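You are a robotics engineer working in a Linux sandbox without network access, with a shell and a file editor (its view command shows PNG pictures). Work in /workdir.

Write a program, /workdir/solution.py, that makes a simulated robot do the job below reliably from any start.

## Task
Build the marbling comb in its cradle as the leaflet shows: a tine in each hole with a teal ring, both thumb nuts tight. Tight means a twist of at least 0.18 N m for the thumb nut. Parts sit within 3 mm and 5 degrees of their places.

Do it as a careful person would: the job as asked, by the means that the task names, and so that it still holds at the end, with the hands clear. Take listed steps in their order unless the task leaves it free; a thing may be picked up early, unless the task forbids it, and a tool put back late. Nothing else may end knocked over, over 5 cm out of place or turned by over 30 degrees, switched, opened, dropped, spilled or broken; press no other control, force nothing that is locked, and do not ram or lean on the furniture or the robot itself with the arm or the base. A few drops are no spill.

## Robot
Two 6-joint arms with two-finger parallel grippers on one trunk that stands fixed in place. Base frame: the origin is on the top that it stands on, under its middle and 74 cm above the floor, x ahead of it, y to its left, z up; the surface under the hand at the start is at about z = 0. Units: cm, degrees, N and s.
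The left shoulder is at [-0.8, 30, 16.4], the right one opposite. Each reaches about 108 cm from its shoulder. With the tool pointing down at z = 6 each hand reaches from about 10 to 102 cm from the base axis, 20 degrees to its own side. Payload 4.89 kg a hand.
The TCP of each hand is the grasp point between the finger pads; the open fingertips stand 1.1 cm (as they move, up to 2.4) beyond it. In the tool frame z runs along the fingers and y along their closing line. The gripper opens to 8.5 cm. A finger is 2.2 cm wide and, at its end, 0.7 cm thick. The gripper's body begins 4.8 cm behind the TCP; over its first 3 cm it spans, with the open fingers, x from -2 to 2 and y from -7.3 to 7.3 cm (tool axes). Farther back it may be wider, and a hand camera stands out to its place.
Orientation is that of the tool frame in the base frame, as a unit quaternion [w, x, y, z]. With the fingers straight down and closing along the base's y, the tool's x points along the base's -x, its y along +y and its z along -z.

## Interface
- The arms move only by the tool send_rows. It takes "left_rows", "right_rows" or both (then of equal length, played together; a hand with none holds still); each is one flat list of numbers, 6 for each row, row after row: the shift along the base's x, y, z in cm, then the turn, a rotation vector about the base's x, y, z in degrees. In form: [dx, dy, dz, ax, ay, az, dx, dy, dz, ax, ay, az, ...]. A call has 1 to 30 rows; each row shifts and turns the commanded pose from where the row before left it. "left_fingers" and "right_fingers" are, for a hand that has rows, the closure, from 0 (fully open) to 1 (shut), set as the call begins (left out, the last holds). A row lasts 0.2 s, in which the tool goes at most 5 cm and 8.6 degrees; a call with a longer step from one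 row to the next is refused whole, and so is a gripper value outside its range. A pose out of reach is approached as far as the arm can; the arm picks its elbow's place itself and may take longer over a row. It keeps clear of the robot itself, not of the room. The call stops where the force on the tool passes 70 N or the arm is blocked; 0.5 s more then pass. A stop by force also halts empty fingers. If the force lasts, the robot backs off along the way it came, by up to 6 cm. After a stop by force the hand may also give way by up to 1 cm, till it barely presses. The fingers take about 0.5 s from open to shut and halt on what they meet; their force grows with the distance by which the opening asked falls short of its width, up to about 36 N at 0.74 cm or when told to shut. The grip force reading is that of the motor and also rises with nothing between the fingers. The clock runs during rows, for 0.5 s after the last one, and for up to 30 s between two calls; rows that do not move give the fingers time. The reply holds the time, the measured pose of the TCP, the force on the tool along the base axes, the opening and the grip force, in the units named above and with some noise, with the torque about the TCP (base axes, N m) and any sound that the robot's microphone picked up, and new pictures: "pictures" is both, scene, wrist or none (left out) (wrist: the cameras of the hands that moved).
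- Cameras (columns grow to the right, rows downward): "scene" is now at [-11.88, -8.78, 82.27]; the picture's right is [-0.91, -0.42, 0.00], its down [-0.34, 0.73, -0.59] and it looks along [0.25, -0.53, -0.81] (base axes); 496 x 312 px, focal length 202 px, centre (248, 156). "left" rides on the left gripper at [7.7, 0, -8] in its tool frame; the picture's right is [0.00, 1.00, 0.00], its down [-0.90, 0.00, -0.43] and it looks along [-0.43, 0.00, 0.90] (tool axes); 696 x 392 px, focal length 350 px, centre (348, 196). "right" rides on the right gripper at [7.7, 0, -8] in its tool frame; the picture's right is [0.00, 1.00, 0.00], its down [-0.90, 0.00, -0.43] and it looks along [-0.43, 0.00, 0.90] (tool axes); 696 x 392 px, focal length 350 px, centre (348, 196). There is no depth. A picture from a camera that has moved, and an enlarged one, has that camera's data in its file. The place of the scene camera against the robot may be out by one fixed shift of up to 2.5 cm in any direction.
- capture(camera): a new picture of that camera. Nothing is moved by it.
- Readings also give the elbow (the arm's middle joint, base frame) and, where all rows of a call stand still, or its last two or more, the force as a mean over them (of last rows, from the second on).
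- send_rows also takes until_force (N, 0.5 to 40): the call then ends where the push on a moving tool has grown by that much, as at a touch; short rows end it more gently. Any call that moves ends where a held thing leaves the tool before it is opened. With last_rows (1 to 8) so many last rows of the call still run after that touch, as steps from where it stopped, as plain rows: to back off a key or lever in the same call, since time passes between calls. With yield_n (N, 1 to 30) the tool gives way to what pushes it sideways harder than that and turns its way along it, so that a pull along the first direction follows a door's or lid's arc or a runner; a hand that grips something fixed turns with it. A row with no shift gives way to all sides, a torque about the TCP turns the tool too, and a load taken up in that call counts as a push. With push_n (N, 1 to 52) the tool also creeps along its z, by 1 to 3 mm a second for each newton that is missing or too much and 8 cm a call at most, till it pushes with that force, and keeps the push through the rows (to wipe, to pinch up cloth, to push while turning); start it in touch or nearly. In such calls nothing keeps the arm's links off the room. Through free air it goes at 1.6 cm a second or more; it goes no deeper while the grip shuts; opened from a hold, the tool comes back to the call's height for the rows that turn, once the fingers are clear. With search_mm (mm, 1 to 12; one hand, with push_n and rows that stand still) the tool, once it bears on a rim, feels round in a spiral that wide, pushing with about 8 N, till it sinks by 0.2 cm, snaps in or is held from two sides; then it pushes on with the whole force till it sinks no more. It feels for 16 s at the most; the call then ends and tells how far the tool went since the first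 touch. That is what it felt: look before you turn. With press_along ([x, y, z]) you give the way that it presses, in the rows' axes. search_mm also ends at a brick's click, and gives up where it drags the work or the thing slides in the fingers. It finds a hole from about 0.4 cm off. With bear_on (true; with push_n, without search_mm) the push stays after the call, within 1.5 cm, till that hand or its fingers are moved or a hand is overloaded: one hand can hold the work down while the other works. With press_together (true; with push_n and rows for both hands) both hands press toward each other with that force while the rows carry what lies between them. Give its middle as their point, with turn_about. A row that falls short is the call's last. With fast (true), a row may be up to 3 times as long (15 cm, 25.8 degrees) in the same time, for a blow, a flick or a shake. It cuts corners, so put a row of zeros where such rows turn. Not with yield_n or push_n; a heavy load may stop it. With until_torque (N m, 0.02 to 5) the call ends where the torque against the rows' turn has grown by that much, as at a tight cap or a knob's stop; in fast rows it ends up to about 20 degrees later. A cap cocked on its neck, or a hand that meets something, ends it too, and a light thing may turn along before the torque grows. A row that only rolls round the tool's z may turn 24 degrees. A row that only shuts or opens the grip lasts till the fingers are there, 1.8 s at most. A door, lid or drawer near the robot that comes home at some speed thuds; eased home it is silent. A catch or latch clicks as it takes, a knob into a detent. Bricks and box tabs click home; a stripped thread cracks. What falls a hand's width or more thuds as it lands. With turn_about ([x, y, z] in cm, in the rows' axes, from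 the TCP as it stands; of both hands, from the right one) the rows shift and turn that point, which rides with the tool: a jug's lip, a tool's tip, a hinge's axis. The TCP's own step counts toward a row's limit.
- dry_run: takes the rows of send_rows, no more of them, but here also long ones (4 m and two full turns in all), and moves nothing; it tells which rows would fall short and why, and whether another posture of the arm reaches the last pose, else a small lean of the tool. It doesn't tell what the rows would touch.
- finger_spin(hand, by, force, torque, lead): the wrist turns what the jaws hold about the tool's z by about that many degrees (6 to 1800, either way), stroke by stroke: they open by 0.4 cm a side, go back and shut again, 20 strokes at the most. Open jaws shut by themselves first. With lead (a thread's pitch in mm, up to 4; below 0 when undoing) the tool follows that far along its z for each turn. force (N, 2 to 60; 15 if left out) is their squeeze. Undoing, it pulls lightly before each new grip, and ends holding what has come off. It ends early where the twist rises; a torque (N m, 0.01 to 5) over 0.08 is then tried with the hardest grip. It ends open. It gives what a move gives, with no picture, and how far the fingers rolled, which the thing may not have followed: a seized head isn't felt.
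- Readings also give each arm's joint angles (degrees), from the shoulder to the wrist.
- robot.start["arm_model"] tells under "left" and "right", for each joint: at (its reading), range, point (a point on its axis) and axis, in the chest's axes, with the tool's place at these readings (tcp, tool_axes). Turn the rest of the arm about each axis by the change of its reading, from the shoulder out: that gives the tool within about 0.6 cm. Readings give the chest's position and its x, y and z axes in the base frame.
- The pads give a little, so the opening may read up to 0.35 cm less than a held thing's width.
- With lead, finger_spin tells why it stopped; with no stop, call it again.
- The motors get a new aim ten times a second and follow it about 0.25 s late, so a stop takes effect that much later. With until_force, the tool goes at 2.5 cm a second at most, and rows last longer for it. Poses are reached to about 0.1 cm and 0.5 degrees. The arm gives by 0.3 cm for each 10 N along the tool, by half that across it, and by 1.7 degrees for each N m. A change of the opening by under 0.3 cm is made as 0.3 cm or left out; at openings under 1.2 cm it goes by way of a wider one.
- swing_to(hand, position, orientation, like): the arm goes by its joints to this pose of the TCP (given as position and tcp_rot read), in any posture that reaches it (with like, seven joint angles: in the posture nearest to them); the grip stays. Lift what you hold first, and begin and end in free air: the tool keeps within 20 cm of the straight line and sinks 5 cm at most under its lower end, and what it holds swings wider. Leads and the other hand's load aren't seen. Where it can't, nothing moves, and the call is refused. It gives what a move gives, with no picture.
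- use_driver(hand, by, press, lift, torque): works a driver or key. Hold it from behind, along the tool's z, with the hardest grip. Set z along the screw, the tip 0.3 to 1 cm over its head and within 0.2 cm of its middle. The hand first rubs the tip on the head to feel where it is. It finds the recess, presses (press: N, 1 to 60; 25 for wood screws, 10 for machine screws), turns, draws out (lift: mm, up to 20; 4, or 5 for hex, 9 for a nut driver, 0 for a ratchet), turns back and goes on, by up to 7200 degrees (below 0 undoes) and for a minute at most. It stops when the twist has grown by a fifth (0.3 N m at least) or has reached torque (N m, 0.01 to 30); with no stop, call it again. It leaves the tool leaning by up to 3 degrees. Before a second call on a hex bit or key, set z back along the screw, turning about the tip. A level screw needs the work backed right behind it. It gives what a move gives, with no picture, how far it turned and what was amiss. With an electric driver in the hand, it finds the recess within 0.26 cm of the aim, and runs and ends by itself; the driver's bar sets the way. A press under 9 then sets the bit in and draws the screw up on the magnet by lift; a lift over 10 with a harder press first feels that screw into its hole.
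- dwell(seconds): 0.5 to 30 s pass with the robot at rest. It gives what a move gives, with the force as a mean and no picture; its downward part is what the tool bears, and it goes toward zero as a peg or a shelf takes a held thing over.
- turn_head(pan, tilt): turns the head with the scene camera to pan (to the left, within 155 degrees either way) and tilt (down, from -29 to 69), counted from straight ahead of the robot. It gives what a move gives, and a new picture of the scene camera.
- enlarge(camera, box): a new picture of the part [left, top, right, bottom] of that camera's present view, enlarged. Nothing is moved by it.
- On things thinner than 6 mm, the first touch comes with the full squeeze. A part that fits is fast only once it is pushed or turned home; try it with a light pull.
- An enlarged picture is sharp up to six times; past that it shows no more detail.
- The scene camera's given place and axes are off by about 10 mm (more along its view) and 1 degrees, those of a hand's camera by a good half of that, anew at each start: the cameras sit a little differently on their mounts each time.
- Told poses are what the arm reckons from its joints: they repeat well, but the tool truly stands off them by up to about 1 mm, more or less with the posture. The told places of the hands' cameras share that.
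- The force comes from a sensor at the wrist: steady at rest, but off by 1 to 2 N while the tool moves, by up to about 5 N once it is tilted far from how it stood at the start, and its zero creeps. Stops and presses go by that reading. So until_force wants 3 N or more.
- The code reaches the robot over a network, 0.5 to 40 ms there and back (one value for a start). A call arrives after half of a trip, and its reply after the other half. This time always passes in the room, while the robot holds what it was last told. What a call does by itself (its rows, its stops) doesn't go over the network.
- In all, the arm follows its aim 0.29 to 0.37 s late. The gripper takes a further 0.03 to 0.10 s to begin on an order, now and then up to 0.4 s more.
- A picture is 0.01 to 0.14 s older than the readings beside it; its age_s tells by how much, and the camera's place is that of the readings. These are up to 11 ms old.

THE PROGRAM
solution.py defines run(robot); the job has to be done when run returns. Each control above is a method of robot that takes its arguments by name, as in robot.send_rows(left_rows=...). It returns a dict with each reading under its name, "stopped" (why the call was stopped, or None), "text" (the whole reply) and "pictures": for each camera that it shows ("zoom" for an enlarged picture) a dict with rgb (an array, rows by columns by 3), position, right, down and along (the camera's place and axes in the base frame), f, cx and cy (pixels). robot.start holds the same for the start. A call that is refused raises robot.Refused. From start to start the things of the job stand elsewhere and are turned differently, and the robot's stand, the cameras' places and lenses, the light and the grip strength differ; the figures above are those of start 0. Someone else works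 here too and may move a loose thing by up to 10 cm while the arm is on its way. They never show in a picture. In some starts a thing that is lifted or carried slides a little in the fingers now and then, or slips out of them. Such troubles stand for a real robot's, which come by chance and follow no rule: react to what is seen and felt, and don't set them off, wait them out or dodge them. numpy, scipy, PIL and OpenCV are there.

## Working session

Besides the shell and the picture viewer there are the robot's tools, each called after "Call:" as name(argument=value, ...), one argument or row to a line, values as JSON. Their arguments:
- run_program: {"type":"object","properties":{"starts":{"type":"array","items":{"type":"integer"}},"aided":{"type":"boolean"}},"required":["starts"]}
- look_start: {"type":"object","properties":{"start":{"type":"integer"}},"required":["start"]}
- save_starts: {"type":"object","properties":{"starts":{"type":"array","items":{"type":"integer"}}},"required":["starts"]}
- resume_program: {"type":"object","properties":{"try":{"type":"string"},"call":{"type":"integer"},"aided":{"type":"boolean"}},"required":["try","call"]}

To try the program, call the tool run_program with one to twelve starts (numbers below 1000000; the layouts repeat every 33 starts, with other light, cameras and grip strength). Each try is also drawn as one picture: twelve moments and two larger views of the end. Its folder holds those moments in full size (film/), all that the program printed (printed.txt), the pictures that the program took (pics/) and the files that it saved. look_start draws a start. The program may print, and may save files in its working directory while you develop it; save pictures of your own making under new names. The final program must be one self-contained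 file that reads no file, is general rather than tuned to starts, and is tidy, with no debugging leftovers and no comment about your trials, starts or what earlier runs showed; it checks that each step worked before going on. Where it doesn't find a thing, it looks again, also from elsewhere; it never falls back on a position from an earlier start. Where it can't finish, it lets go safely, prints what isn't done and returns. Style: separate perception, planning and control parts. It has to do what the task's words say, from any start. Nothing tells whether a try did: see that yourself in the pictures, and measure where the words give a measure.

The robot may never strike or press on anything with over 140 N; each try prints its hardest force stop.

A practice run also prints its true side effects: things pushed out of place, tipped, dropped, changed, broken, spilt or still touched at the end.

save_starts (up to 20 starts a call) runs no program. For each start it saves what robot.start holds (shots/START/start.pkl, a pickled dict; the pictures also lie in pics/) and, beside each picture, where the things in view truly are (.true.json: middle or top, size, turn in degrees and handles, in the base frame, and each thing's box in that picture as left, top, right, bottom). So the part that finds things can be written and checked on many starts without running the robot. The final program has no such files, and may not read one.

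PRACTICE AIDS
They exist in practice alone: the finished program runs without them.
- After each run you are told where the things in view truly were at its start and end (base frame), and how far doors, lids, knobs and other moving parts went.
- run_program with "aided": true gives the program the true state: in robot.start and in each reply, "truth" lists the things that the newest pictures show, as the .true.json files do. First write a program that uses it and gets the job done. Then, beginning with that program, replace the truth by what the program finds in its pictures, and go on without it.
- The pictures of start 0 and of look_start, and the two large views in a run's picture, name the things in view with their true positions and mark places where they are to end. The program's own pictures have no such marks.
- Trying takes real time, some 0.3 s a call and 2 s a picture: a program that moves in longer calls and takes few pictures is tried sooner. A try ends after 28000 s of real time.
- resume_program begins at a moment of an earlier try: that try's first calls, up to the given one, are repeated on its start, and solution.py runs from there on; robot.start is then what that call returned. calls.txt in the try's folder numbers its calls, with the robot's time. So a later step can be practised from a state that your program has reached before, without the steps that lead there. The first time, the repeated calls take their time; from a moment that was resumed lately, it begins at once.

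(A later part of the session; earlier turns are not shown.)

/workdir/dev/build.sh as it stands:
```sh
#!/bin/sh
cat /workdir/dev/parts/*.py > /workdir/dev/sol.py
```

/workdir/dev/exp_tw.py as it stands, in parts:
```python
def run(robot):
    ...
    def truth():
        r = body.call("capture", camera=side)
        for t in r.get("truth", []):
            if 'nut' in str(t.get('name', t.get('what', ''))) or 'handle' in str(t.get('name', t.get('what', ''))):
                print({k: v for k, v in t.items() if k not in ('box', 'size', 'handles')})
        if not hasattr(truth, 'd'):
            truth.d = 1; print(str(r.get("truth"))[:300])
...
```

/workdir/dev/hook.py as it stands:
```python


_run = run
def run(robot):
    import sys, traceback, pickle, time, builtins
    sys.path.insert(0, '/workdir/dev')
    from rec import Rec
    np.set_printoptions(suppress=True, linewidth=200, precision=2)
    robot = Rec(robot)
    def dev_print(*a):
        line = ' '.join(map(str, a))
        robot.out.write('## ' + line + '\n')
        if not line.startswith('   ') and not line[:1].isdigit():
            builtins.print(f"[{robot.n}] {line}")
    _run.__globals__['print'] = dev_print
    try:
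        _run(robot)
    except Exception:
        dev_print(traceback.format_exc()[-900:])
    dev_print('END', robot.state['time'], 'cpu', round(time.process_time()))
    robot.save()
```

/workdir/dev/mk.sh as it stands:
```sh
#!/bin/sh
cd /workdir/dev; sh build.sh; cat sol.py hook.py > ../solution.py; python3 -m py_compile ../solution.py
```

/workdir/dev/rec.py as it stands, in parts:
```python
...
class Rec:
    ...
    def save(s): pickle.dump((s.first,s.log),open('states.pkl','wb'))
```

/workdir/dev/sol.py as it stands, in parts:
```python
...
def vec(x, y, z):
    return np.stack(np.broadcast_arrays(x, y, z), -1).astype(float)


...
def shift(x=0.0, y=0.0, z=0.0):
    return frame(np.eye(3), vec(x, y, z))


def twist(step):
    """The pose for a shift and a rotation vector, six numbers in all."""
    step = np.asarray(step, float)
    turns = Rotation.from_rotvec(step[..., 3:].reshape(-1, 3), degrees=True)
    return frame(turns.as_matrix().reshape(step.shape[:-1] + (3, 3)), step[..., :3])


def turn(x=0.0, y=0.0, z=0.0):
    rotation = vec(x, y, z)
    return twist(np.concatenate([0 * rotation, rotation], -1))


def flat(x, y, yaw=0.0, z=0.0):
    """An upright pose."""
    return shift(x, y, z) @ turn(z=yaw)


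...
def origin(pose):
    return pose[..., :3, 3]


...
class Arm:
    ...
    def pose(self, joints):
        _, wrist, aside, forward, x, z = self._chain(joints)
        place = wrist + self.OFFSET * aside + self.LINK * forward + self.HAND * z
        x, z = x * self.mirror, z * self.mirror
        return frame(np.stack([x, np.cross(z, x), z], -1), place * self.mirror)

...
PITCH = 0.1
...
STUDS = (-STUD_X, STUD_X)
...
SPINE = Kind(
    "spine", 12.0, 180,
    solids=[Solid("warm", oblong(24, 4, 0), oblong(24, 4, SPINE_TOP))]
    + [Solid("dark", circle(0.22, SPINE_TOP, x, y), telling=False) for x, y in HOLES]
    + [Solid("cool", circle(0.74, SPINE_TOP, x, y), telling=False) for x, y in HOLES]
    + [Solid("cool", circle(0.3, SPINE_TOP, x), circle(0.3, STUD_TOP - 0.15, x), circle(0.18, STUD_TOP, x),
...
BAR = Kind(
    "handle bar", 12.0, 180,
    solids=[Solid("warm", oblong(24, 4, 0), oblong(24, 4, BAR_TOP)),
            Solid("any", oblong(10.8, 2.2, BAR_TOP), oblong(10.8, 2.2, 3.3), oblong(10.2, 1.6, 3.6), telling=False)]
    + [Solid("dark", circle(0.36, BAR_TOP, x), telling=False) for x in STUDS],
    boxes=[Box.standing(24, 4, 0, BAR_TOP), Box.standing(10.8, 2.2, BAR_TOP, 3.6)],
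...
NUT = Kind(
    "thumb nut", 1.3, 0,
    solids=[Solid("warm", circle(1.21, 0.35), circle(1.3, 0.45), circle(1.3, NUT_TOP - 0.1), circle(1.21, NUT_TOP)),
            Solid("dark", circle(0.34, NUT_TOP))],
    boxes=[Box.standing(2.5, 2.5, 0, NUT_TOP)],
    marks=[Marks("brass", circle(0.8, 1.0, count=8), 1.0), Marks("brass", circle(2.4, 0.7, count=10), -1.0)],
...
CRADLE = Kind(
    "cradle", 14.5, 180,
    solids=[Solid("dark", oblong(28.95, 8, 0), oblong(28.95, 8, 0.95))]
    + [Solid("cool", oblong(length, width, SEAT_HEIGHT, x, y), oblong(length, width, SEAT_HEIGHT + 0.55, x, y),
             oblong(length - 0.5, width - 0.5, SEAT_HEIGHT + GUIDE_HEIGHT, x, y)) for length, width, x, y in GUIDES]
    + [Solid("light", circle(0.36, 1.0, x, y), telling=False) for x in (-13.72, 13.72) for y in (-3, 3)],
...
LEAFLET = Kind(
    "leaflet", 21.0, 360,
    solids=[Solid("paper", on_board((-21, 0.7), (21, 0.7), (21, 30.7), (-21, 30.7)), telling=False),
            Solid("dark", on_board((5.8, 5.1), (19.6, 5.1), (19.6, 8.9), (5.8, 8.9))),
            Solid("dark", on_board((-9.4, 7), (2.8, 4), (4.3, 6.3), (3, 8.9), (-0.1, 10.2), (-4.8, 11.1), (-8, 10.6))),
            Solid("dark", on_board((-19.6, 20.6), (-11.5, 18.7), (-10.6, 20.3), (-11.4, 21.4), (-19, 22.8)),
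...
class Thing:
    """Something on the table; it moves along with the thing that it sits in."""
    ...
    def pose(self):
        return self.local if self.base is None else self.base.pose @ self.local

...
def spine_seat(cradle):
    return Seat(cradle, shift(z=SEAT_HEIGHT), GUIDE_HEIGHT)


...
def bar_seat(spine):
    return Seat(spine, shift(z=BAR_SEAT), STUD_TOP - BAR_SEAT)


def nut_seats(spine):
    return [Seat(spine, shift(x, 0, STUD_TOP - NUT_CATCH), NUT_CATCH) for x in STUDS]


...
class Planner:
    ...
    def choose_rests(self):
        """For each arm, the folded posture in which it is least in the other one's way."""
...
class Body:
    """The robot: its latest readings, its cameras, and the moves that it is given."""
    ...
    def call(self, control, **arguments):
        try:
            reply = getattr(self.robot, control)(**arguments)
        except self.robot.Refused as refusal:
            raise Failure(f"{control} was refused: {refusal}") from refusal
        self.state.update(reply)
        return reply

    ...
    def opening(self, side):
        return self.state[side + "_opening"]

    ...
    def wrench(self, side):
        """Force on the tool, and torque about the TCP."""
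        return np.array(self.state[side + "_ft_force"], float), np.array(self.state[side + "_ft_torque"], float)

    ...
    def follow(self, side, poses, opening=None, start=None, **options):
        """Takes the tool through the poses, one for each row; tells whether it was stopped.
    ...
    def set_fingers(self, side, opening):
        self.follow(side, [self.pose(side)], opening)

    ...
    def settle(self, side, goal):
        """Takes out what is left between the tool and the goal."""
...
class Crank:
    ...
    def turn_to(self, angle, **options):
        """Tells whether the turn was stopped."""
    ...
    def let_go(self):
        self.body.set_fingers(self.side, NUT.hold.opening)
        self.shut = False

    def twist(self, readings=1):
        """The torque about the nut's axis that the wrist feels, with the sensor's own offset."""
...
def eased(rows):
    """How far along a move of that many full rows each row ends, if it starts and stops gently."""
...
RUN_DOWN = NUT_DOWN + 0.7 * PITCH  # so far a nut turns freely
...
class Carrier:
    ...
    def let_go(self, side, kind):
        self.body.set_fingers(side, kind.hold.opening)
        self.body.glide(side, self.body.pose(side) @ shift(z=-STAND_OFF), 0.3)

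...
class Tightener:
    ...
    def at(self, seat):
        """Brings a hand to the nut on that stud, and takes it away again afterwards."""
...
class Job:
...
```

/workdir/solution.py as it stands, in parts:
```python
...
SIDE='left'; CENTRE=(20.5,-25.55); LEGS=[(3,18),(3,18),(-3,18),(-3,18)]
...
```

```bash
cd /workdir/runs && grep -v "bow tie" 031_start4/printed.txt | cut -c1-200 | head -20
```

```text
{'name': 'comb handle bar', 'centre': [20.4, -35.9, 9.0], 'yaw': 90.0, 'tilt': 0, 'foot_top_z': [7.2, 10.9]}
{'name': 'thumb nut', 'centre': [20.4, -25.5, 9.1], 'yaw': -147.0, 'tilt': 1, 'foot_top_z': [8.4, 9.8]}
{'name': 'thumb nut', 'centre': [20.4, -46.3, 9.2], 'yaw': 2.0, 'tilt': 1, 'foot_top_z': [8.5, 9.9]}
[{'name': 'comb spine', 'centre': [20.4, -35.9, 7.2], 'size': [24.0, 4.0, 4.8], 'yaw': 90.0, 'tilt': 1, 'foot_top_z': [4.8, 9.7]}, {'name': 'comb tine', 'centre': [21.4, -43.4, 4.3], 'size': [1.2, 1.2
to 54.0 tw 0.31 0.36 0.40 0.41 0.44 0.37 0.36 0.42 0.28 0.40 0.32 0.28 0.39 0.26 0.29 0.26 0.18 0.14 | open 2.44 2.6 Fz 0.2
{'name': 'comb handle bar', 'centre': [20.5, -35.9, 9.0], 'yaw': 90.0, 'tilt': 1, 'foot_top_z': [7.1, 10.9]}
{'name': 'thumb nut', 'centre': [20.5, -25.5, 9.1], 'yaw': -171.0, 'tilt': 0, 'foot_top_z': [8.4, 9.8]}
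{'name': 'thumb nut', 'centre': [20.5, -46.4, 9.2], 'yaw': 4.0, 'tilt': 0, 'foot_top_z': [8.5, 9.9]}
to 108.0 tw 0.08 -0.09 -0.10 0.17 0.41 0.38 0.53 0.50 0.48 0.46 0.46 0.46 0.41 0.35 0.37 0.32 0.32 0.24 | open 2.4 2.6 Fz 0.0
{'name': 'comb handle bar', 'centre': [20.3, -35.9, 9.1], 'yaw': 90.0, 'tilt': 2, 'foot_top_z': [7.2, 11.0]}
{'name': 'thumb nut', 'centre': [20.3, -25.5, 9.2], 'yaw': 176.0, 'tilt': 2, 'foot_top_z': [8.4, 9.9]}
{'name': 'thumb nut', 'centre': [20.3, -46.3, 9.3], 'yaw': 4.0, 'tilt': 2, 'foot_top_z': [8.5, 10.0]}
to 54.0 tw -0.31 -0.26 -0.26 -0.27 -0.21 -0.17 -0.18 -0.20 -0.10 -0.06 -0.01 -0.26 -0.38 -0.41 -0.32 -0.37 -0.33 -0.35 | open 2.4 2.6 Fz -0.2
{'name': 'comb handle bar', 'centre': [20.5, -35.9, 9.0], 'yaw': 91.0, 'tilt': 1, 'foot_top_z': [7.1, 10.9]}
{'name': 'thumb nut', 'centre': [20.5, -25.6, 9.1], 'yaw': -163.0, 'tilt': 0, 'foot_top_z': [8.4, 9.8]}
{'name': 'thumb nut', 'centre': [20.5, -46.4, 9.2], 'yaw': 5.0, 'tilt': 0, 'foot_top_z': [8.5, 9.9]}
to 0.0 tw -0.29 -0.32 -0.35 -0.29 -0.27 -0.27 -0.25 -0.38 -0.26 -0.22 -0.21 -0.21 -0.22 -0.18 -0.17 -0.15 -0.13 -0.13 | open 2.44 2.44 Fz 0.6
{'name': 'comb handle bar', 'centre': [20.5, -35.9, 9.0], 'yaw': 90.0, 'tilt': 0, 'foot_top_z': [7.2, 10.9]}
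{'name': 'thumb nut', 'centre': [20.4, -25.6, 9.1], 'yaw': -108.0, 'tilt': 0, 'foot_top_z': [8.4, 9.8]}
{'name': 'thumb nut', 'centre': [20.5, -46.4, 9.2], 'yaw': 5.0, 'tilt': 0, 'foot_top_z': [8.5, 9.9]}
```

```bash
cd /workdir/dev && sed -i "s/if 'nut' in str(t.get('name', t.get('what', ''))) or 'handle' in str(t.get('name', t.get('what', ''))):/if t['name'] == 'thumb nut':/; s/if not hasattr(truth, 'd'):/if False:/" exp_tw.py && (cat sol.py; echo "SIDE='right'; CENTRE=(20.5,-46.4); LEGS=[(2,6),(-2,12),(-2,14),(2,14),(2,12)]"; cat exp_tw.py) > ../solution.py
```

```text
(no output)
```

Call:
resume_program(
  try="030_start4",
  call=1199,
  aided=true,
)

```text
start 4: the program ran to its end; ended at 1734 s after 65 calls; force stops 0; side effects: none; picture: runs/032_start4/film.png
truly, at the start (base frame, cm): comb spine middle [27.0, -16.1, 2.4], turned 14.0 degrees; comb tine middle [21.1, 1.7, 3.3], turned -84.0 degrees; comb tine middle [21.4, -2.3, 3.3], turned -84.0 degrees; comb tine middle [21.7, -6.3, 3.3], turned -84.0 degrees; comb tine middle [20.5, -62.8, 3.3], turned -67.0 degrees; comb handle bar middle [53.1, -68.4, 1.8], turned -123.0 degrees; thumb nut middle [31.5, -1.7, 0.7], turned -112.0 degrees; thumb nut middle [31.0, -53.9, 0.7], turned 147.0 degrees; comb leaflet middle [53.2, -27.2, 13.3], turned -96.0 degrees; tine holder middle [21.4, -2.3, 1.4], turned -86.0 degrees; walnut bow tie middle [34.0, 14.5, 0.7], turned 8.0 degrees; tine holder middle [22.2, -66.4, 1.4], turned -65.0 degrees; walnut bow tie middle [28.5, 14.5, 0.7], turned 3.0 degrees
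truly, at the end (base frame, cm): comb spine middle [20.5, -36.0, 7.2], turned 90.0 degrees; comb tine middle [21.4, -43.5, 4.3], turned -15.0 degrees; comb tine middle [19.7, -34.5, 4.3], turned -134.0 degrees; comb tine middle [19.6, -40.5, 4.3], turned -15.0 degrees; comb tine middle [21.4, -37.5, 4.3], turned -49.0 degrees; comb handle bar middle [20.5, -36.0, 9.0], turned 90.0 degrees; thumb nut middle [20.5, -25.6, 9.1], turned -171.0 degrees; thumb nut middle [20.5, -46.4, 9.1], turned 100.0 degrees; tine holder middle [22.2, -66.4, 1.4], turned -65.0 degrees; comb leaflet middle [53.2, -27.2, 13.3], turned -96.0 degrees; frame leaflet middle [51.9, 50.0, 13.3], turned -90.0 degrees; walnut bow tie middle [34.0, 14.5, 0.7], turned 8.0 degrees; walnut bow tie middle [28.5, 14.5, 0.7], turned 3.0 degrees; tine holder middle [21.4, -2.3, 1.4], turned -86.0 degrees
{'name': 'thumb nut', 'centre': [20.5, -25.6, 9.1], 'yaw': -172.0, 'tilt': 0, 'foot_top_z': [8.4, 9.8]}
{'name': 'thumb nut', 'centre': [20.4, -46.4, 9.1], 'yaw': 96.0, 'tilt': 1, 'foot_top_z': [8.4, 9.8]}
to 12.0 tw 0.20 0.26 0.23 0.19 0.17 0.04 | open 2.44 2.52 Fz 6.2
{'name': 'thumb nut', 'centre': [20.4, -25.6, 9.1], 'yaw': -172.0, 'tilt': 1, 'foot_top_z': [8.4, 9.9]}
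{'name': 'thumb nut', 'centre': [20.4, -46.4, 9.1], 'yaw': 96.0, 'tilt': 1, 'foot_top_z': [8.4, 9.9]}
to -12.0 tw -0.28 -0.20 -0.34 -0.28 -0.28 -0.26 -0.31 -0.35 -0.26 -0.29 -0.19 -0.14 | open 2.44 2.48 Fz 6.3
{'name': 'thumb nut', 'centre': [20.3, -25.7, 9.2], 'yaw': -172.0, 'tilt': 2, 'foot_top_z': [8.4, 9.9]}
{'name': 'thumb nut', 'centre': [20.3, -46.5, 9.2], 'yaw': 114.0, 'tilt': 2, 'foot_top_z': [8.4, 9.9]}
to -40.0 tw -0.15 -0.17 -0.20 -0.20 -0.07 -0.04 -0.05 -0.07 0.02 -0.01 0.02 0.11 0.09 0.06 | open 2.44 2.44 Fz 3.1
{'name': 'thumb nut', 'centre': [20.4, -25.7, 9.5], 'yaw': -172.0, 'tilt': 1, 'foot_top_z': [8.7, 10.2]}
{'name': 'thumb nut', 'centre': [20.4, -46.5, 9.2], 'yaw': 141.0, 'tilt': 2, 'foot_top_z': [8.4, 9.9]}
to -12.0 tw 0.11 0.06 0.01 0.02 0.02 -0.08 0.00 -0.04 -0.11 -0.12 -0.08 -0.07 -0.08 -0.08 | open 2.44 2.44 Fz 4.9
{'name': 'thumb nut', 'centre': [20.3, -25.7, 9.2], 'yaw': -172.0, 'tilt': 2, 'foot_top_z': [8.4, 9.9]}
{'name': 'thumb nut', 'centre': [20.3, -46.5, 9.2], 'yaw': 113.0, 'tilt': 2, 'foot_top_z': [8.4, 10.0]}
to 12.0 tw -0.01 -0.08 -0.18 -0.12 -0.16 -0.13 -0.05 -0.15 0.03 -0.34 -0.23 -0.19 | open 2.04 2.44 Fz 17.9
{'name': 'thumb nut', 'centre': [20.1, -25.7, 9.3], 'yaw': -171.0, 'tilt': 5, 'foot_top_z': [8.4, 10.1]}
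{'name': 'thumb nut', 'centre': [20.1, -46.5, 9.3], 'yaw': 99.0, 'tilt': 6, 'foot_top_z': [8.4, 10.1]}
open -0.27409
```

```bash
cd /workdir/runs && cut -c1-200 032_start4/printed.txt | head -24; cd ../dev; sh mk.sh
```

```text
{'name': 'thumb nut', 'centre': [20.5, -25.6, 9.1], 'yaw': -172.0, 'tilt': 0, 'foot_top_z': [8.4, 9.8]}
{'name': 'thumb nut', 'centre': [20.4, -46.4, 9.1], 'yaw': 96.0, 'tilt': 1, 'foot_top_z': [8.4, 9.8]}
to 12.0 tw 0.20 0.26 0.23 0.19 0.17 0.04 | open 2.44 2.52 Fz 6.2
{'name': 'thumb nut', 'centre': [20.4, -25.6, 9.1], 'yaw': -172.0, 'tilt': 1, 'foot_top_z': [8.4, 9.9]}
{'name': 'thumb nut', 'centre': [20.4, -46.4, 9.1], 'yaw': 96.0, 'tilt': 1, 'foot_top_z': [8.4, 9.9]}
to -12.0 tw -0.28 -0.20 -0.34 -0.28 -0.28 -0.26 -0.31 -0.35 -0.26 -0.29 -0.19 -0.14 | open 2.44 2.48 Fz 6.3
{'name': 'thumb nut', 'centre': [20.3, -25.7, 9.2], 'yaw': -172.0, 'tilt': 2, 'foot_top_z': [8.4, 9.9]}
{'name': 'thumb nut', 'centre': [20.3, -46.5, 9.2], 'yaw': 114.0, 'tilt': 2, 'foot_top_z': [8.4, 9.9]}
to -40.0 tw -0.15 -0.17 -0.20 -0.20 -0.07 -0.04 -0.05 -0.07 0.02 -0.01 0.02 0.11 0.09 0.06 | open 2.44 2.44 Fz 3.1
{'name': 'thumb nut', 'centre': [20.4, -25.7, 9.5], 'yaw': -172.0, 'tilt': 1, 'foot_top_z': [8.7, 10.2]}
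{'name': 'thumb nut', 'centre': [20.4, -46.5, 9.2], 'yaw': 141.0, 'tilt': 2, 'foot_top_z': [8.4, 9.9]}
to -12.0 tw 0.11 0.06 0.01 0.02 0.02 -0.08 0.00 -0.04 -0.11 -0.12 -0.08 -0.07 -0.08 -0.08 | open 2.44 2.44 Fz 4.9
{'name': 'thumb nut', 'centre': [20.3, -25.7, 9.2], 'yaw': -172.0, 'tilt': 2, 'foot_top_z': [8.4, 9.9]}
{'name': 'thumb nut', 'centre': [20.3, -46.5, 9.2], 'yaw': 113.0, 'tilt': 2, 'foot_top_z': [8.4, 10.0]}
to 12.0 tw -0.01 -0.08 -0.18 -0.12 -0.16 -0.13 -0.05 -0.15 0.03 -0.34 -0.23 -0.19 | open 2.04 2.44 Fz 17.9
{'name': 'thumb nut', 'centre': [20.1, -25.7, 9.3], 'yaw': -171.0, 'tilt': 5, 'foot_top_z': [8.4, 10.1]}
{'name': 'thumb nut', 'centre': [20.1, -46.5, 9.3], 'yaw': 99.0, 'tilt': 6, 'foot_top_z': [8.4, 10.1]}
open -0.27409
```

```bash
cd /workdir/runs; awk '/1095 screw/{f=1} f' 030_start23/trace.txt | sed -n 14,22p | cut -c1-190; awk '/1095 screw/{f=1} f' 030_start23/trace.txt | awk '/1317 screw/{exit} {print}' | grep -E "send_rows l n[123] |steps" | sed -E 's/.*T\[[^ ]* [^ ]* ([^]]*)\] o([0-9.]*).*/\1\/\2/; s/## *steps.*/\n/' | tr '\n' ' ' | cut -c1-2200; grep -E "thumb nut|handle" 029_start4/printed.txt | head -3
```

```text
716 1114.6 send_rows l n4 d[0.04 0.0 0.0 -0.0 -0.0 -11.25]  p[6.4 13.1 11.3] F[-0.2 0.3 0.2] T[-0.08 -0.01 -0.02] o3.81 g0.1 
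##    idle [-0.06 -0.03 -0.04 -0.03 -0.03 -0.03 -0.03 -0.02 -0.02]
717 1117.8 send_rows l n13 d[-0.22 -0.22 0.0 0.0 0.0 90.0]  p[6.19 12.91 11.3] F[0.4 0.3 0.1] T[-0.06 0.07 -0.04] o3.81 g0.2 
718 1118.9 send_rows l n1 d[0.0 0.0 0.0 0.0 0.0 0.0] {'left_fingers': 1.0} p[6.2 12.9 11.31] F[0.5 -0.4 0.3] T[-0.01 0.03 -0.06] o2.43 g41.3 
719 1120.1 send_rows l n3 d[0.0 0.02 -0.0 0.0 0.0 -4.0]  p[6.2 12.92 11.31] F[-0.2 0.0 -1.0] T[0.01 -0.06 0.06] o2.4 g41.6 
720 1121.4 send_rows l n3 d[0.0 0.02 -0.0 0.0 0.0 -4.0]  p[6.21 12.93 11.31] F[-0.2 -0.7 -0.1] T[0.0 -0.04 0.04] o2.4 g41.6 
721 1122.6 send_rows l n3 d[0.0 0.02 -0.0 -0.0 0.0 -4.0]  p[6.21 12.95 11.31] F[-1.0 1.1 0.4] T[-0.15 -0.06 -0.09] o2.4 g42.2 
722 1123.8 send_rows l n3 d[0.0 0.01 -0.0 0.0 -0.0 -4.0]  p[6.22 12.96 11.3] F[-0.3 0.9 -0.1] T[-0.11 0.02 0.02] o2.4 g42.4 
723 1125.1 send_rows l n3 d[0.0 0.01 -0.0 0.0 -0.0 -4.0]  p[6.23 12.98 11.29] F[0.3 0.3 -0.5] T[-0.09 -0.07 0.09] o2.4 g41.7 
-0.06/2.43 0.06/2.4 0.04/2.4 -0.09/2.4 0.02/2.4 0.09/2.4 0.04/2.4 0.07/2.4 0.06/2.4 0.07/2.4 0.04/2.4 0.1/2.4 0.1/2.4 0.12/2.4 0.12/2.4 0.11/2.4 0.15/2.4 0.08/2.4 0.1/2.4 0.14/2.4 0.16/2.4 0.11/2.4 0.11/2.4 0.1/2.4 0.14/2.4 0.08/2.4 0.18/2.4 0.15/2.4 0.11/2.4 0.09/2.4 0.2/2.4 0.16/2.4 -0.02/3.81   -0.03/3.81 -0.05/3.81 -0.05/3.81 0.06/2.43 0.07/2.43 0.06/2.43 0.17/2.43 0.08/2.43 0.14/2.43 0.16/2.43 0.15/2.43 0.2/2.4 0.09/2.4 -0.01/2.4 0.13/2.43 0.12/2.43 0.12/2.43 0.11/2.4 0.08/2.4 0.16/2.4 0.22/2.43 0.2/2.43 0.17/2.43 0.17/2.43 0.1/2.43 0.21/2.43 0.17/2.43 0.16/2.43 0.2/2.43 0.19/2.43 0.2/2.43 0.13/2.43 0.19/2.43 0.15/2.43 0.15/2.43 0.17/2.43 0.09/2.43 0.21/2.43 0.11/2.43 0.15/2.43 0.09/2.43 0.11/2.43 -0.02/3.81   -0.04/3.81 -0.03/3.81 0.05/2.43 0.21/2.43 0.16/2.43 0.17/2.43 0.13/2.43 0.08/2.43 0.21/2.43 0.14/2.43 0.21/2.43 0.18/2.43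 0.21/2.43 0.23/2.43 0.15/2.43 0.14/2.43 0.19/2.43 0.19/2.43 0.21/2.43 0.24/2.43 0.24/2.43 0.12/2.43 0.18/2.43 0.16/2.43 0.2/2.43 0.16/2.43 0.13/2.43 0.19/2.43 0.22/2.43 0.21/2.43 0.16/2.43 0.31/2.43 0.17/2.43 0.21/2.43 0.15/2.43 0.26/2.43 0.09/2.43 0.23/2.43 0.34/2.43 0.27/2.43 0.39/2.43 0.01/3.81   0.0/3.81 -0.04/3.81 -0.02/3.81 -0.06/2.52 0.25/2.52 0.12/2.52 0.21/2.52 0.19/2.52 0.23/2.55 0.18/2.55 0.14/2.55 0.21/2.55 0.08/2.55 0.25/2.55 0.09/2.55 0.18/2.55 0.14/2.55 0.15/2.55 0.06/2.55 0.16/2.61 0.15/2.61 0.21/2.61 0.05/2.61 0.12/2.61 0.11/2.61 0.07/2.55 0.02/2.55 -0.12/2.52 -0.12/2.43 0.14/2.4 0.42/2.4 -0.02/3.81   -0.03/3.81 
```

```bash
cd /workdir/dev && cat > exp_tw.py <<'EOF'

def run(robot):
    np.set_printoptions(suppress=True, linewidth=220, precision=2)
    body = Body(robot)
    side, centre, legs = SIDE, np.array(CENTRE), LEGS
    start = body.pose(side)
    def tool(a, z):
        return shift(*centre, z) @ turn(z=-a) @ shift(*-centre, 0) @ start
    def tw():
        f, t = body.wrench(side)
        lever = (origin(body.pose(side)) - vec(*centre, 0)) / 100
        return t[2] + np.cross(lever, f)[2]
    def truth():
        r = body.call("capture", camera=side)
        return ' '.join(f"{t['name'][-3:]}{t['centre']}y{t['yaw']:.0f}t{t['tilt']}" for t in r.get("truth", []) if t['name'] in ('thumb nut', 'comb handle bar')).replace(', ', ',')
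    a = z = 0.0
    print(truth())
    for step, count in legs:
        if step == 'grip':
            body.set_fingers(side, 3.8); idle = tw()
            body.follow(side, [tool(b, z) for b in a + (count - a) * eased(abs(count - a) / 8)], start=tool(a, z)); a = count
            body.settle(side, tool(a, z)); print('idle', round(idle, 2), round(tw(), 2)); body.set_fingers(side, 0)
            continue
        out = []
        for _ in range(count):
            dz = -PITCH * step / 360
            body.follow(side, [tool(a + step / 2, z + dz / 2), tool(a + step, z + dz)], start=tool(a, z)); a += step; z += dz
            out.append((tw(), body.opening(side), body.wrench(side)[0][2]))
        out = np.array(out)
        print('to', a, ' '.join(f'{x * 100:.0f}' for x in out[:, 0]), '| o', out[:, 1].min(), out[:, 1].max(), 'Fz', out[-1, 2], truth())
    body.set_fingers(side, 3.8); print('open', tw())
EOF
(cat sol.py; echo "SIDE='left'; CENTRE=(6.42,12.88); LEGS=[(6,15),(6,15),('grip',0),(4,12),(4,12),(4,12),(4,12),(-4,12),(-4,12),(-4,12)]"; cat exp_tw.py) > ../solution.py; awk '/1095 screw/{f=1} f' ../runs/030_start23/trace.txt | sed -n 5,8p | cut -c1-150
```

```text
707 1099.4 send_rows l n9 d[-0.49 -1.67 -8.77 0.03 -0.0 -0.22] {'until_force': 8} p[6.46 13.12 11.25] F[0.1 -0.2 1.3] T[0.05 0.02 -0.01] o3.81 g0.0 
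708 1103.0 send_rows l n15 d[-0.28 -0.21 0.0 -0.0 0.0 105.0]  p[6.19 12.92 11.26] F[0.2 0.5 -0.2] T[-0.09 0.03 -0.06] o3.81 g0.0 
709 1104.5 send_rows l n4 d[0.0 0.04 0.0 -0.0 0.0 -11.25]  p[6.19 12.94 11.26] F[-0.2 0.0 0.1] T[-0.01 -0.01 -0.03] o3.81 g0.2 
710 1105.9 send_rows l n4 d[0.01 0.04 0.0 0.0 -0.0 -11.25]  p[6.21 12.98 11.28] F[0.0 0.2 -0.3] T[-0.06 -0.01 -0.04] o3.81 g0.1 
```

Call:
resume_program(
  try="030_start23",
  call=718,
  aided=true,
)

```text
start 23: the program ran to its end; ended at 1250 s after 131 calls; force stops 0; side effects: none; picture: runs/033_start23/film.png
truly, at the start (base frame, cm): comb spine middle [32.2, 29.8, 2.4], turned -39.0 degrees; comb tine middle [39.8, 47.7, 3.3], turned -121.0 degrees; comb tine middle [37.6, 44.3, 3.3], turned -121.0 degrees; comb tine middle [35.5, 41.0, 3.3], turned -121.0 degrees; comb handle bar middle [20.6, 9.8, 1.8], turned 16.0 degrees; thumb nut middle [55.8, 34.9, 0.7], turned -155.0 degrees; comb leaflet middle [40.9, 0.4, 13.3], turned -130.0 degrees; tine holder middle [37.6, 44.4, 1.4], turned -123.0 degrees; walnut bow tie middle [47.4, 58.0, 0.7], turned -41.0 degrees; walnut bow tie middle [51.3, 54.1, 0.7], turned -51.0 degrees; walnut bow tie middle [55.1, 50.2, 0.7], turned -42.0 degrees; short frame bar middle [58.1, 60.9, 0.9], turned -48.0 degrees; walnut bow tie middle [59.0, 46.3, 0.7], turned -37.0 degrees
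truly, at the end (base frame, cm): comb spine middle [13.8, 20.2, 7.2], turned 45.0 degrees; comb tine middle [14.2, 21.9, 4.3], turned 47.0 degrees; comb tine middle [10.0, 17.6, 4.3], turned -148.0 degrees; comb handle bar middle [13.7, 20.2, 9.0], turned 45.0 degrees; thumb nut middle [6.4, 12.9, 9.1], turned 62.0 degrees; tine holder middle [6.9, -8.9, 1.4], turned -157.0 degrees; comb leaflet middle [40.9, 0.4, 13.3], turned -130.0 degrees
bar[13.8,20.2,9.0]y45t0 nut[21.2,27.5,9.1]y31t0 nut[6.4,12.9,9.2]y-115t0
to 90.0 13 3 6 10 5 8 13 7 9 9 15 21 14 16 17 | o 2.4 2.4 Fz 0.3 bar[13.7,20.2,9.0]y45t1 nut[21.2,27.5,9.1]y32t0 nut[6.4,12.9,9.2]y158t0
to 180.0 19 6 17 14 18 16 24 17 24 20 23 20 15 21 26 | o 2.4 2.4 Fz 1.0 bar[13.7,20.2,9.0]y45t1 nut[21.1,27.5,9.1]y32t0 nut[6.4,12.8,9.1]y69t0
idle -0.01 -0.05
to 48 23 14 14 17 8 12 8 33 24 25 22 27 | o 2.43 2.43 Fz 0.6 bar[13.7,20.2,9.0]y45t1 nut[21.2,27.5,9.1]y33t1 nut[6.4,12.9,9.1]y22t1
to 96 25 30 14 34 32 32 31 29 19 15 29 24 | o 2.43 2.43 Fz 0.6 bar[13.7,20.2,9.0]y45t1 nut[21.2,27.5,9.1]y33t0 nut[6.5,12.8,9.1]y-25t0
to 144 28 32 39 30 34 44 42 37 29 18 19 7 | o 2.43 2.61 Fz 0.7 bar[13.7,20.2,9.0]y45t1 nut[21.2,27.5,9.1]y33t1 nut[6.5,12.8,9.1]y-45t0
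to 192 -4 -14 12 39 50 46 38 21 23 11 6 -2 | o 2.4 2.61 Fz 0.7 bar[13.7,20.2,9.0]y45t1 nut[21.2,27.5,9.1]y33t1 nut[6.4,12.8,9.1]y-45t0
to 144 -17 -20 -15 -17 -22 -24 -8 -21 -22 -7 -13 -10 | o 2.52 2.61 Fz 1.8 bar[13.7,20.2,9.0]y45t1 nut[21.1,27.6,9.1]y33t0 nut[6.5,12.8,9.1]y-10t0
to 96 -3 -1 -2 1 3 6 -18 -25 -12 -20 -22 -22 | o 2.4 2.61 Fz 0.3 bar[13.7,20.2,9.0]y45t1 nut[21.1,27.6,9.1]y33t0 nut[6.5,12.8,9.1]y14t0
to 48 -18 -24 -18 -20 -21 -23 -23 -16 -23 -15 -14 -28 | o 2.43 2.43 Fz -0.4 bar[13.7,20.2,9.0]y45t1 nut[21.1,27.6,9.1]y33t1 nut[6.5,12.8,9.1]y62t0
open -0.018960000000000005
```

```bash
cd /workdir/runs && cut -c1-260 033_start23/printed.txt | head -24; cd ../dev; sh mk.sh
```

```text
bar[13.8,20.2,9.0]y45t0 nut[21.2,27.5,9.1]y31t0 nut[6.4,12.9,9.2]y-115t0
to 90.0 13 3 6 10 5 8 13 7 9 9 15 21 14 16 17 | o 2.4 2.4 Fz 0.3 bar[13.7,20.2,9.0]y45t1 nut[21.2,27.5,9.1]y32t0 nut[6.4,12.9,9.2]y158t0
to 180.0 19 6 17 14 18 16 24 17 24 20 23 20 15 21 26 | o 2.4 2.4 Fz 1.0 bar[13.7,20.2,9.0]y45t1 nut[21.1,27.5,9.1]y32t0 nut[6.4,12.8,9.1]y69t0
idle -0.01 -0.05
to 48 23 14 14 17 8 12 8 33 24 25 22 27 | o 2.43 2.43 Fz 0.6 bar[13.7,20.2,9.0]y45t1 nut[21.2,27.5,9.1]y33t1 nut[6.4,12.9,9.1]y22t1
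to 96 25 30 14 34 32 32 31 29 19 15 29 24 | o 2.43 2.43 Fz 0.6 bar[13.7,20.2,9.0]y45t1 nut[21.2,27.5,9.1]y33t0 nut[6.5,12.8,9.1]y-25t0
to 144 28 32 39 30 34 44 42 37 29 18 19 7 | o 2.43 2.61 Fz 0.7 bar[13.7,20.2,9.0]y45t1 nut[21.2,27.5,9.1]y33t1 nut[6.5,12.8,9.1]y-45t0
to 192 -4 -14 12 39 50 46 38 21 23 11 6 -2 | o 2.4 2.61 Fz 0.7 bar[13.7,20.2,9.0]y45t1 nut[21.2,27.5,9.1]y33t1 nut[6.4,12.8,9.1]y-45t0
to 144 -17 -20 -15 -17 -22 -24 -8 -21 -22 -7 -13 -10 | o 2.52 2.61 Fz 1.8 bar[13.7,20.2,9.0]y45t1 nut[21.1,27.6,9.1]y33t0 nut[6.5,12.8,9.1]y-10t0
to 96 -3 -1 -2 1 3 6 -18 -25 -12 -20 -22 -22 | o 2.4 2.61 Fz 0.3 bar[13.7,20.2,9.0]y45t1 nut[21.1,27.6,9.1]y33t0 nut[6.5,12.8,9.1]y14t0
to 48 -18 -24 -18 -20 -21 -23 -23 -16 -23 -15 -14 -28 | o 2.43 2.43 Fz -0.4 bar[13.7,20.2,9.0]y45t1 nut[21.1,27.6,9.1]y33t1 nut[6.5,12.8,9.1]y62t0
open -0.018960000000000005
```

```bash
cd /workdir/runs && ls 029_start4/film | head -20; python3 -c "
from PIL import Image
im=Image.open('029_start4/film.png'); print(im.size); im.crop((0,600,1280,1000)).save('/workdir/pics/m.png')"; grep "##" 029_start4/trace.txt | grep -E "carry|lowered|screw|fail|Trying" | cut -c1-120 | tail -22
```

```text
00_0s.png
01_40s.png
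02_83s.png
03_124s.png
04_181s.png
05_252s.png
06_347s.png
07_482s.png
08_671s.png
09_785s.png
10_918s.png
11_1052s.png
(1280, 1000)
## 234 carry tine right 1.4 [ 23.9 -70.2   0.4] [ 19.6 -28.6   1.4]
##    lowered 0.0 0.0 0.07 [ 0.  -0.4  0.5]
## 269 carry tine right 1.0 [ 22.2 -66.7   0.4] [ 21.4 -31.6   1.4]
##    lowered 0.0 0.0 0.05 [-0.2 -0.7  0.6]
## 302 carry tine right 1.4 [ 20.5 -63.1   0.4] [ 21.4 -37.6   1.4]
##    lowered 0.0 0.0 0.64 [ 0.4 -0.7  1. ]
## 342 carry handle bar right 2.2 [ 53.  -68.6   0. ] [ 20.5 -36.1   7.2]
##    lowered 0.0 0.0 2.4 [-2.  -0.2  0.9]
##    lowered 0.16 0.0 -0.02 [-2.1 -1.8  2. ]
## 396 carry thumb nut right 2.0 [ 31. -54.   0.] [ 20.5 -46.5   9. ]
##    lowered 0.0 0.0 0.49 [ 0.1 -1.6  1.1]
##    lowered 0.16 0.0 -0.08 [ 0.1 -1.6  4.3]
## A step failed, as no hand can turn the nut.
## 447 carry thumb nut left 0.7 [31.5 -1.7  0. ] [ 20.5 -25.7   9. ]
##    lowered 0.0 0.0 -0.03 [0.  1.  3.1]
## 477 screw left 210.0 1.9
## 683 screw left 210.0 1.9
## A step failed, as no hand can turn the nut.
## 952 screw left 210.0 1.9
## A step failed, as no hand can turn the nut.
## 1004 screw left 210.0 1.9
## A step failed, as no hand can turn the nut.
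```

View /workdir/pics/m.png

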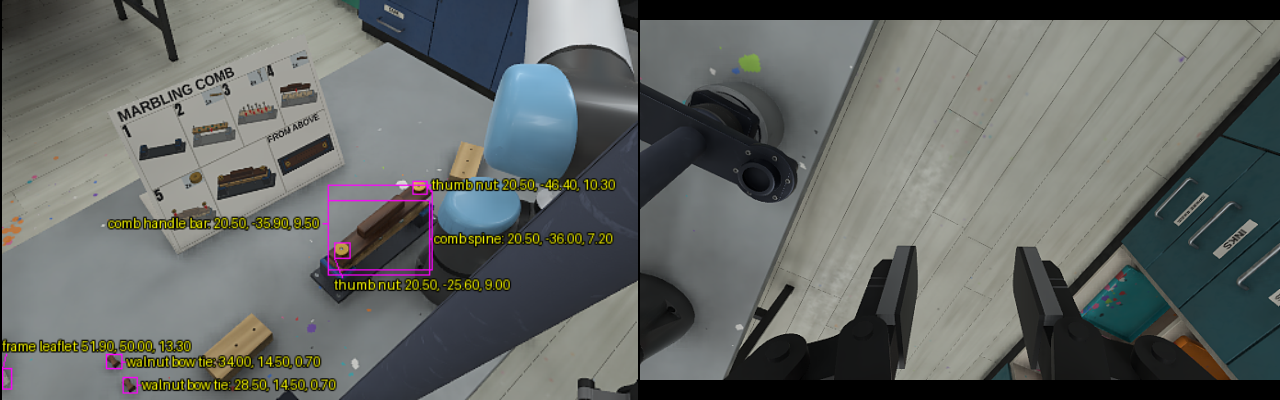

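```bash
cd /workdir/dev && grep -B3 -A2 "846 screw" ../runs/030_start23/trace.txt | cut -c1-170; awk '/846 screw/{f=1} f' ../runs/030_start23/trace.txt | sed -n 5,15p | cut -c1-110
cat > exp_nuts.py <<'EOF'

def run(robot):
    np.set_printoptions(suppress=True, linewidth=220, precision=2)
    import builtins
    globals()['print'] = lambda *a: None
    say = builtins.print
    job = Job(robot); body, world = job.body, job.world
    cradle = Thing(CRADLE, flat(*CRADLE_AT)); spine = Thing(SPINE, spine_seat(cradle).local, cradle); bar = Thing(BAR, bar_seat(spine).local, spine)
    seats = nut_seats(spine)
    nuts = [Thing(NUT, shift(x, 0, RUN_DOWN), spine) for x in STUDS]
    world.things = [cradle, spine, bar] + nuts + [Thing(LEAFLET, flat(*LEAFLET_AT))]
    job.planner.choose_rests()
    class No: shown = 0; pose = np.eye(4)
    globals()['fit'] = lambda *a, **k: No
    def truth(side):
        r = body.call("capture", camera=side)
        return ' '.join(f"{t['name'][-3:]}{t['centre']}y{t['yaw']:.0f}t{t['tilt']}" for t in r.get("truth", []) if t['name'] in ('thumb nut', 'comb handle bar')).replace(', ', ',')
    for which, legs in PLAN:
        with job.tightener.at(seats[which]) as crank:
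            say('nut', which, crank.side, crank.arc, crank.centre, truth(crank.side))
            for step, count in legs:
                if step == 'grip':
                    crank.let_go(); crank.turn_to(count); body.settle(crank.side, crank.tool(count)); say('idle', round(crank.twist(3), 2))
                    body.set_fingers(crank.side, 0); crank.shut = True
                    continue
                out = []
                for _ in range(count):
                    a = crank.angle
                    body.follow(crank.side, crank.tool(a + step * np.array([0.5, 1.0])), start=crank.tool(a)); crank.angle = a + step
                    out.append((crank.twist(), body.opening(crank.side)))
                    if step > 0 and len(out) > 3 and min(o[0] for o in out[-2:]) > LIMIT: break
                out = np.array(out)
                say('to', crank.angle, ' '.join(f'{x * 100:.0f}' for x in out[:, 0]), '| o', out[:, 1].min(), out[:, 1].max(), truth(crank.side))
EOF
(cat sol.py; echo "CRADLE_AT=(13.78,20.2,45); LEAFLET_AT=(40.9,0.4,-130); LIMIT=0.36
PLAN=[(0,[('grip',0),(7.5,24),('grip',0),(5,18)]), (1,[('grip',0),(7.5,18),('grip',0),(4,20),(4,20),(-3,8),(3,12)]), (0,[('grip',0),(3,20),(3,20),(-3,8),(3,12)]), (1,[('grip',0),(3,20),(-3,15)])]"; cat exp_nuts.py) > ../solution.py
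```

```text
503 843.6 send_rows r n9 d[1.13 -1.51 8.8 0.0 0.0 0.0]  p[22.5 25.82 20.15] F[-0.4 1.2 -0.1] T[-0.17 -0.05 -0.02] o3.84 g0.1 
504 843.6 dry_run
505 846.5 send_rows r n2 d[-0.13 0.05 -0.06 -0.19 0.06 0.03]  p[22.38 25.81 20.05] F[-0.8 0.9 0.3] T[-0.14 -0.11 -0.03] o3.84 g0.1 
## 846 screw right 210.0 1.8
506 846.5 capture
507 846.5 enlarge
508 850.9 send_rows r n9 d[-1.02 1.54 -8.77 -0.19 0.06 0.03] {'until_force': 8} p[21.27 27.4 11.31] F[-0.4 0.9
509 854.5 send_rows r n15 d[0.0 0.35 0.0 0.0 -0.0 105.0]  p[21.32 27.71 11.28] F[0.9 -1.1 -0.5] T[0.15 0.11 -0
510 856.0 send_rows r n4 d[0.03 -0.03 0.0 -0.0 -0.0 -11.25]  p[21.36 27.68 11.32] F[0.4 -0.9 -0.3] T[0.11 0.05
511 857.4 send_rows r n4 d[0.03 -0.03 0.0 0.0 0.0 -11.25]  p[21.39 27.64 11.26] F[0.5 -0.3 0.3] T[0.03 0.04 -0
512 858.9 send_rows r n4 d[0.02 -0.04 0.0 0.0 -0.0 -11.25]  p[21.39 27.62 11.24] F[0.4 -0.3 -0.5] T[0.04 0.05 
513 860.3 send_rows r n4 d[0.01 -0.04 0.0 0.0 0.0 -11.25]  p[21.37 27.6 11.26] F[0.2 0.6 0.6] T[-0.09 -0.02 -0
514 861.7 send_rows r n4 d[0.0 -0.04 0.0 -0.0 -0.0 -11.25]  p[21.39 27.55 11.24] F[-0.2 0.0 -0.1] T[0.0 -0.04 
515 863.2 send_rows r n4 d[-0.01 -0.04 0.0 -0.0 -0.0 -11.25]  p[21.41 27.5 11.28] F[-0.8 0.0 0.7] T[-0.02 -0.1
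516 864.6 send_rows r n4 d[-0.02 -0.04 0.0 0.0 0.0 -11.25]  p[21.37 27.43 11.27] F[0.0 0.6 0.4] T[-0.1 -0.03 -
517 866.1 send_rows r n4 d[-0.02 -0.04 0.0 0.0 -0.0 -11.25]  p[21.36 27.41 11.26] F[-0.3 0.8 -0.2] T[-0.11 -0.
##    idle [-0.09 -0.06 -0.05 -0.05 -0.02 -0.04 -0.04 -0.01 -0.01]
```

Call:
resume_program(
  try="030_start23",
  call=503,
  aided=true,
)

```text
start 23: the program ran to its end; ended at 1176 s after 290 calls; force stops 0; side effects: none; picture: runs/034_start23/film.png
truly, at the start (base frame, cm): comb spine middle [32.2, 29.8, 2.4], turned -39.0 degrees; comb tine middle [39.8, 47.7, 3.3], turned -121.0 degrees; comb tine middle [37.6, 44.3, 3.3], turned -121.0 degrees; comb tine middle [35.5, 41.0, 3.3], turned -121.0 degrees; comb handle bar middle [20.6, 9.8, 1.8], turned 16.0 degrees; thumb nut middle [55.8, 34.9, 0.7], turned -155.0 degrees; comb leaflet middle [40.9, 0.4, 13.3], turned -130.0 degrees; tine holder middle [37.6, 44.4, 1.4], turned -123.0 degrees; walnut bow tie middle [47.4, 58.0, 0.7], turned -41.0 degrees; walnut bow tie middle [51.3, 54.1, 0.7], turned -51.0 degrees; walnut bow tie middle [55.1, 50.2, 0.7], turned -42.0 degrees; short frame bar middle [58.1, 60.9, 0.9], turned -48.0 degrees; walnut bow tie middle [59.0, 46.3, 0.7], turned -37.0 degrees
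truly, at the end (base frame, cm): comb spine middle [13.8, 20.2, 7.2], turned 45.0 degrees; comb tine middle [9.2, 14.2, 4.3], turned -146.0 degrees; comb tine middle [13.4, 18.4, 4.3], turned -1.0 degrees; comb handle bar middle [13.8, 20.2, 9.0], turned 45.0 degrees; thumb nut middle [21.1, 27.6, 9.1], turned 153.0 degrees; thumb nut middle [6.5, 12.8, 9.1], turned -151.0 degrees; tine holder middle [37.6, 44.4, 1.4], turned -123.0 degrees; comb leaflet middle [40.9, 0.4, 13.3], turned -130.0 degrees; tine holder middle [6.9, -8.9, 1.4], turned -157.0 degrees
nut 0 left 210.0 [ 6.43 12.85] bar[13.9,20.1,9.0]y45t0 nut[21.2,27.5,9.1]y14t0 nut[6.5,12.8,9.2]y-127t0
idle -0.05
to 180.0 -2 -1 -1 -3 -2 -2 1 -3 2 -1 2 -0 3 2 3 3 3 3 4 3 3 -0 4 3 | o 2.55 2.55 bar[13.8,20.1,9.0]y45t0 nut[21.1,27.4,9.1]y14t0 nut[6.4,12.8,9.1]y54t0
idle -0.06
to 90 -4 -3 -1 -1 -2 -2 -2 -1 -2 -2 -0 -1 -1 -2 -2 0 -1 1 | o 2.55 2.55 bar[13.8,20.1,9.0]y45t0 nut[21.2,27.5,9.1]y13t0 nut[6.4,12.8,9.1]y-35t0
nut 1 right 210.0 [21.13 27.55] bar[13.8,20.1,9.0]y45t0 nut[21.2,27.5,9.1]y13t0 nut[6.4,12.8,9.1]y-35t0
idle -0.06
to 135.0 -4 -3 -3 -1 0 2 2 2 1 1 2 3 3 3 3 4 5 2 | o 2.55 2.55 bar[13.8,20.1,9.0]y45t0 nut[21.2,27.5,9.1]y-121t0 nut[6.4,12.9,9.1]y-35t0
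idle -0.06
to 80 -4 -3 -3 -2 -0 -0 -1 2 5 7 11 7 1 -13 12 14 22 20 29 23 | o 2.4 2.55 bar[13.8,20.1,9.0]y45t0 nut[21.2,27.5,9.1]y176t0 nut[6.4,12.8,9.1]y-41t0
to 112 22 23 27 27 35 35 37 42 | o 2.4 2.43 bar[13.8,20.1,9.0]y45t0 nut[21.2,27.5,9.1]y146t0 nut[6.4,12.8,9.1]y-41t0
to 88 -9 -28 -27 -30 -23 -23 -24 -21 | o 2.4 2.4 bar[13.8,20.0,9.0]y45t0 nut[21.1,27.4,9.1]y165t0 nut[6.4,12.7,9.1]y-40t0
to 121 24 26 27 28 36 31 37 36 33 39 44 | o 2.4 2.43 bar[13.8,20.1,9.0]y45t0 nut[21.1,27.5,9.1]y139t0 nut[6.4,12.8,9.1]y-41t0
nut 0 left 210.0 [ 6.43 12.85] bar[13.8,20.1,9.0]y45t0 nut[21.1,27.5,9.1]y139t0 nut[6.4,12.8,9.1]y-41t0
idle -0.03
to 60 9 4 -0 -7 -16 4 7 9 12 13 11 13 14 12 17 11 13 16 10 15 | o 2.4 2.55 bar[13.7,20.2,9.0]y45t1 nut[21.1,27.5,9.1]y139t1 nut[6.3,12.9,9.1]y-81t1
to 120 18 18 24 18 24 23 18 18 20 20 22 20 22 25 21 25 23 28 26 30 | o 2.4 2.43 bar[13.8,20.2,9.0]y45t0 nut[21.2,27.5,9.1]y139t0 nut[6.5,12.8,9.1]y-140t0
to 96 -19 -23 -25 -28 -24 -25 -23 -18 | o 2.4 2.4 bar[13.8,20.2,9.0]y45t0 nut[21.1,27.6,9.1]y139t0 nut[6.5,12.8,9.1]y-120t0
to 132 19 24 18 21 26 26 30 24 27 26 28 30 | o 2.4 2.43 bar[13.8,20.2,9.0]y45t0 nut[21.2,27.5,9.1]y139t0 nut[6.4,12.9,9.1]y-152t0
nut 1 right 210.0 [21.13 27.55] bar[13.8,20.2,9.0]y45t0 nut[21.2,27.5,9.1]y139t0 nut[6.4,12.9,9.1]y-152t0
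idle -0.06
to 33 25 21 14 7 3 -6 -15 -1 27 43 51 | o 2.4 2.61 bar[13.7,20.2,9.0]y45t1 nut[21.1,27.5,9.1]y137t1 nut[6.4,12.9,9.1]y-152t1
to -12 -4 -28 -42 -46 -49 -47 -47 -54 -47 -41 -39 -35 -33 -31 -27 | o 2.4 2.61 bar[13.8,20.2,9.0]y45t1 nut[21.1,27.6,9.1]y152t1 nut[6.5,12.8,9.1]y-151t1
```

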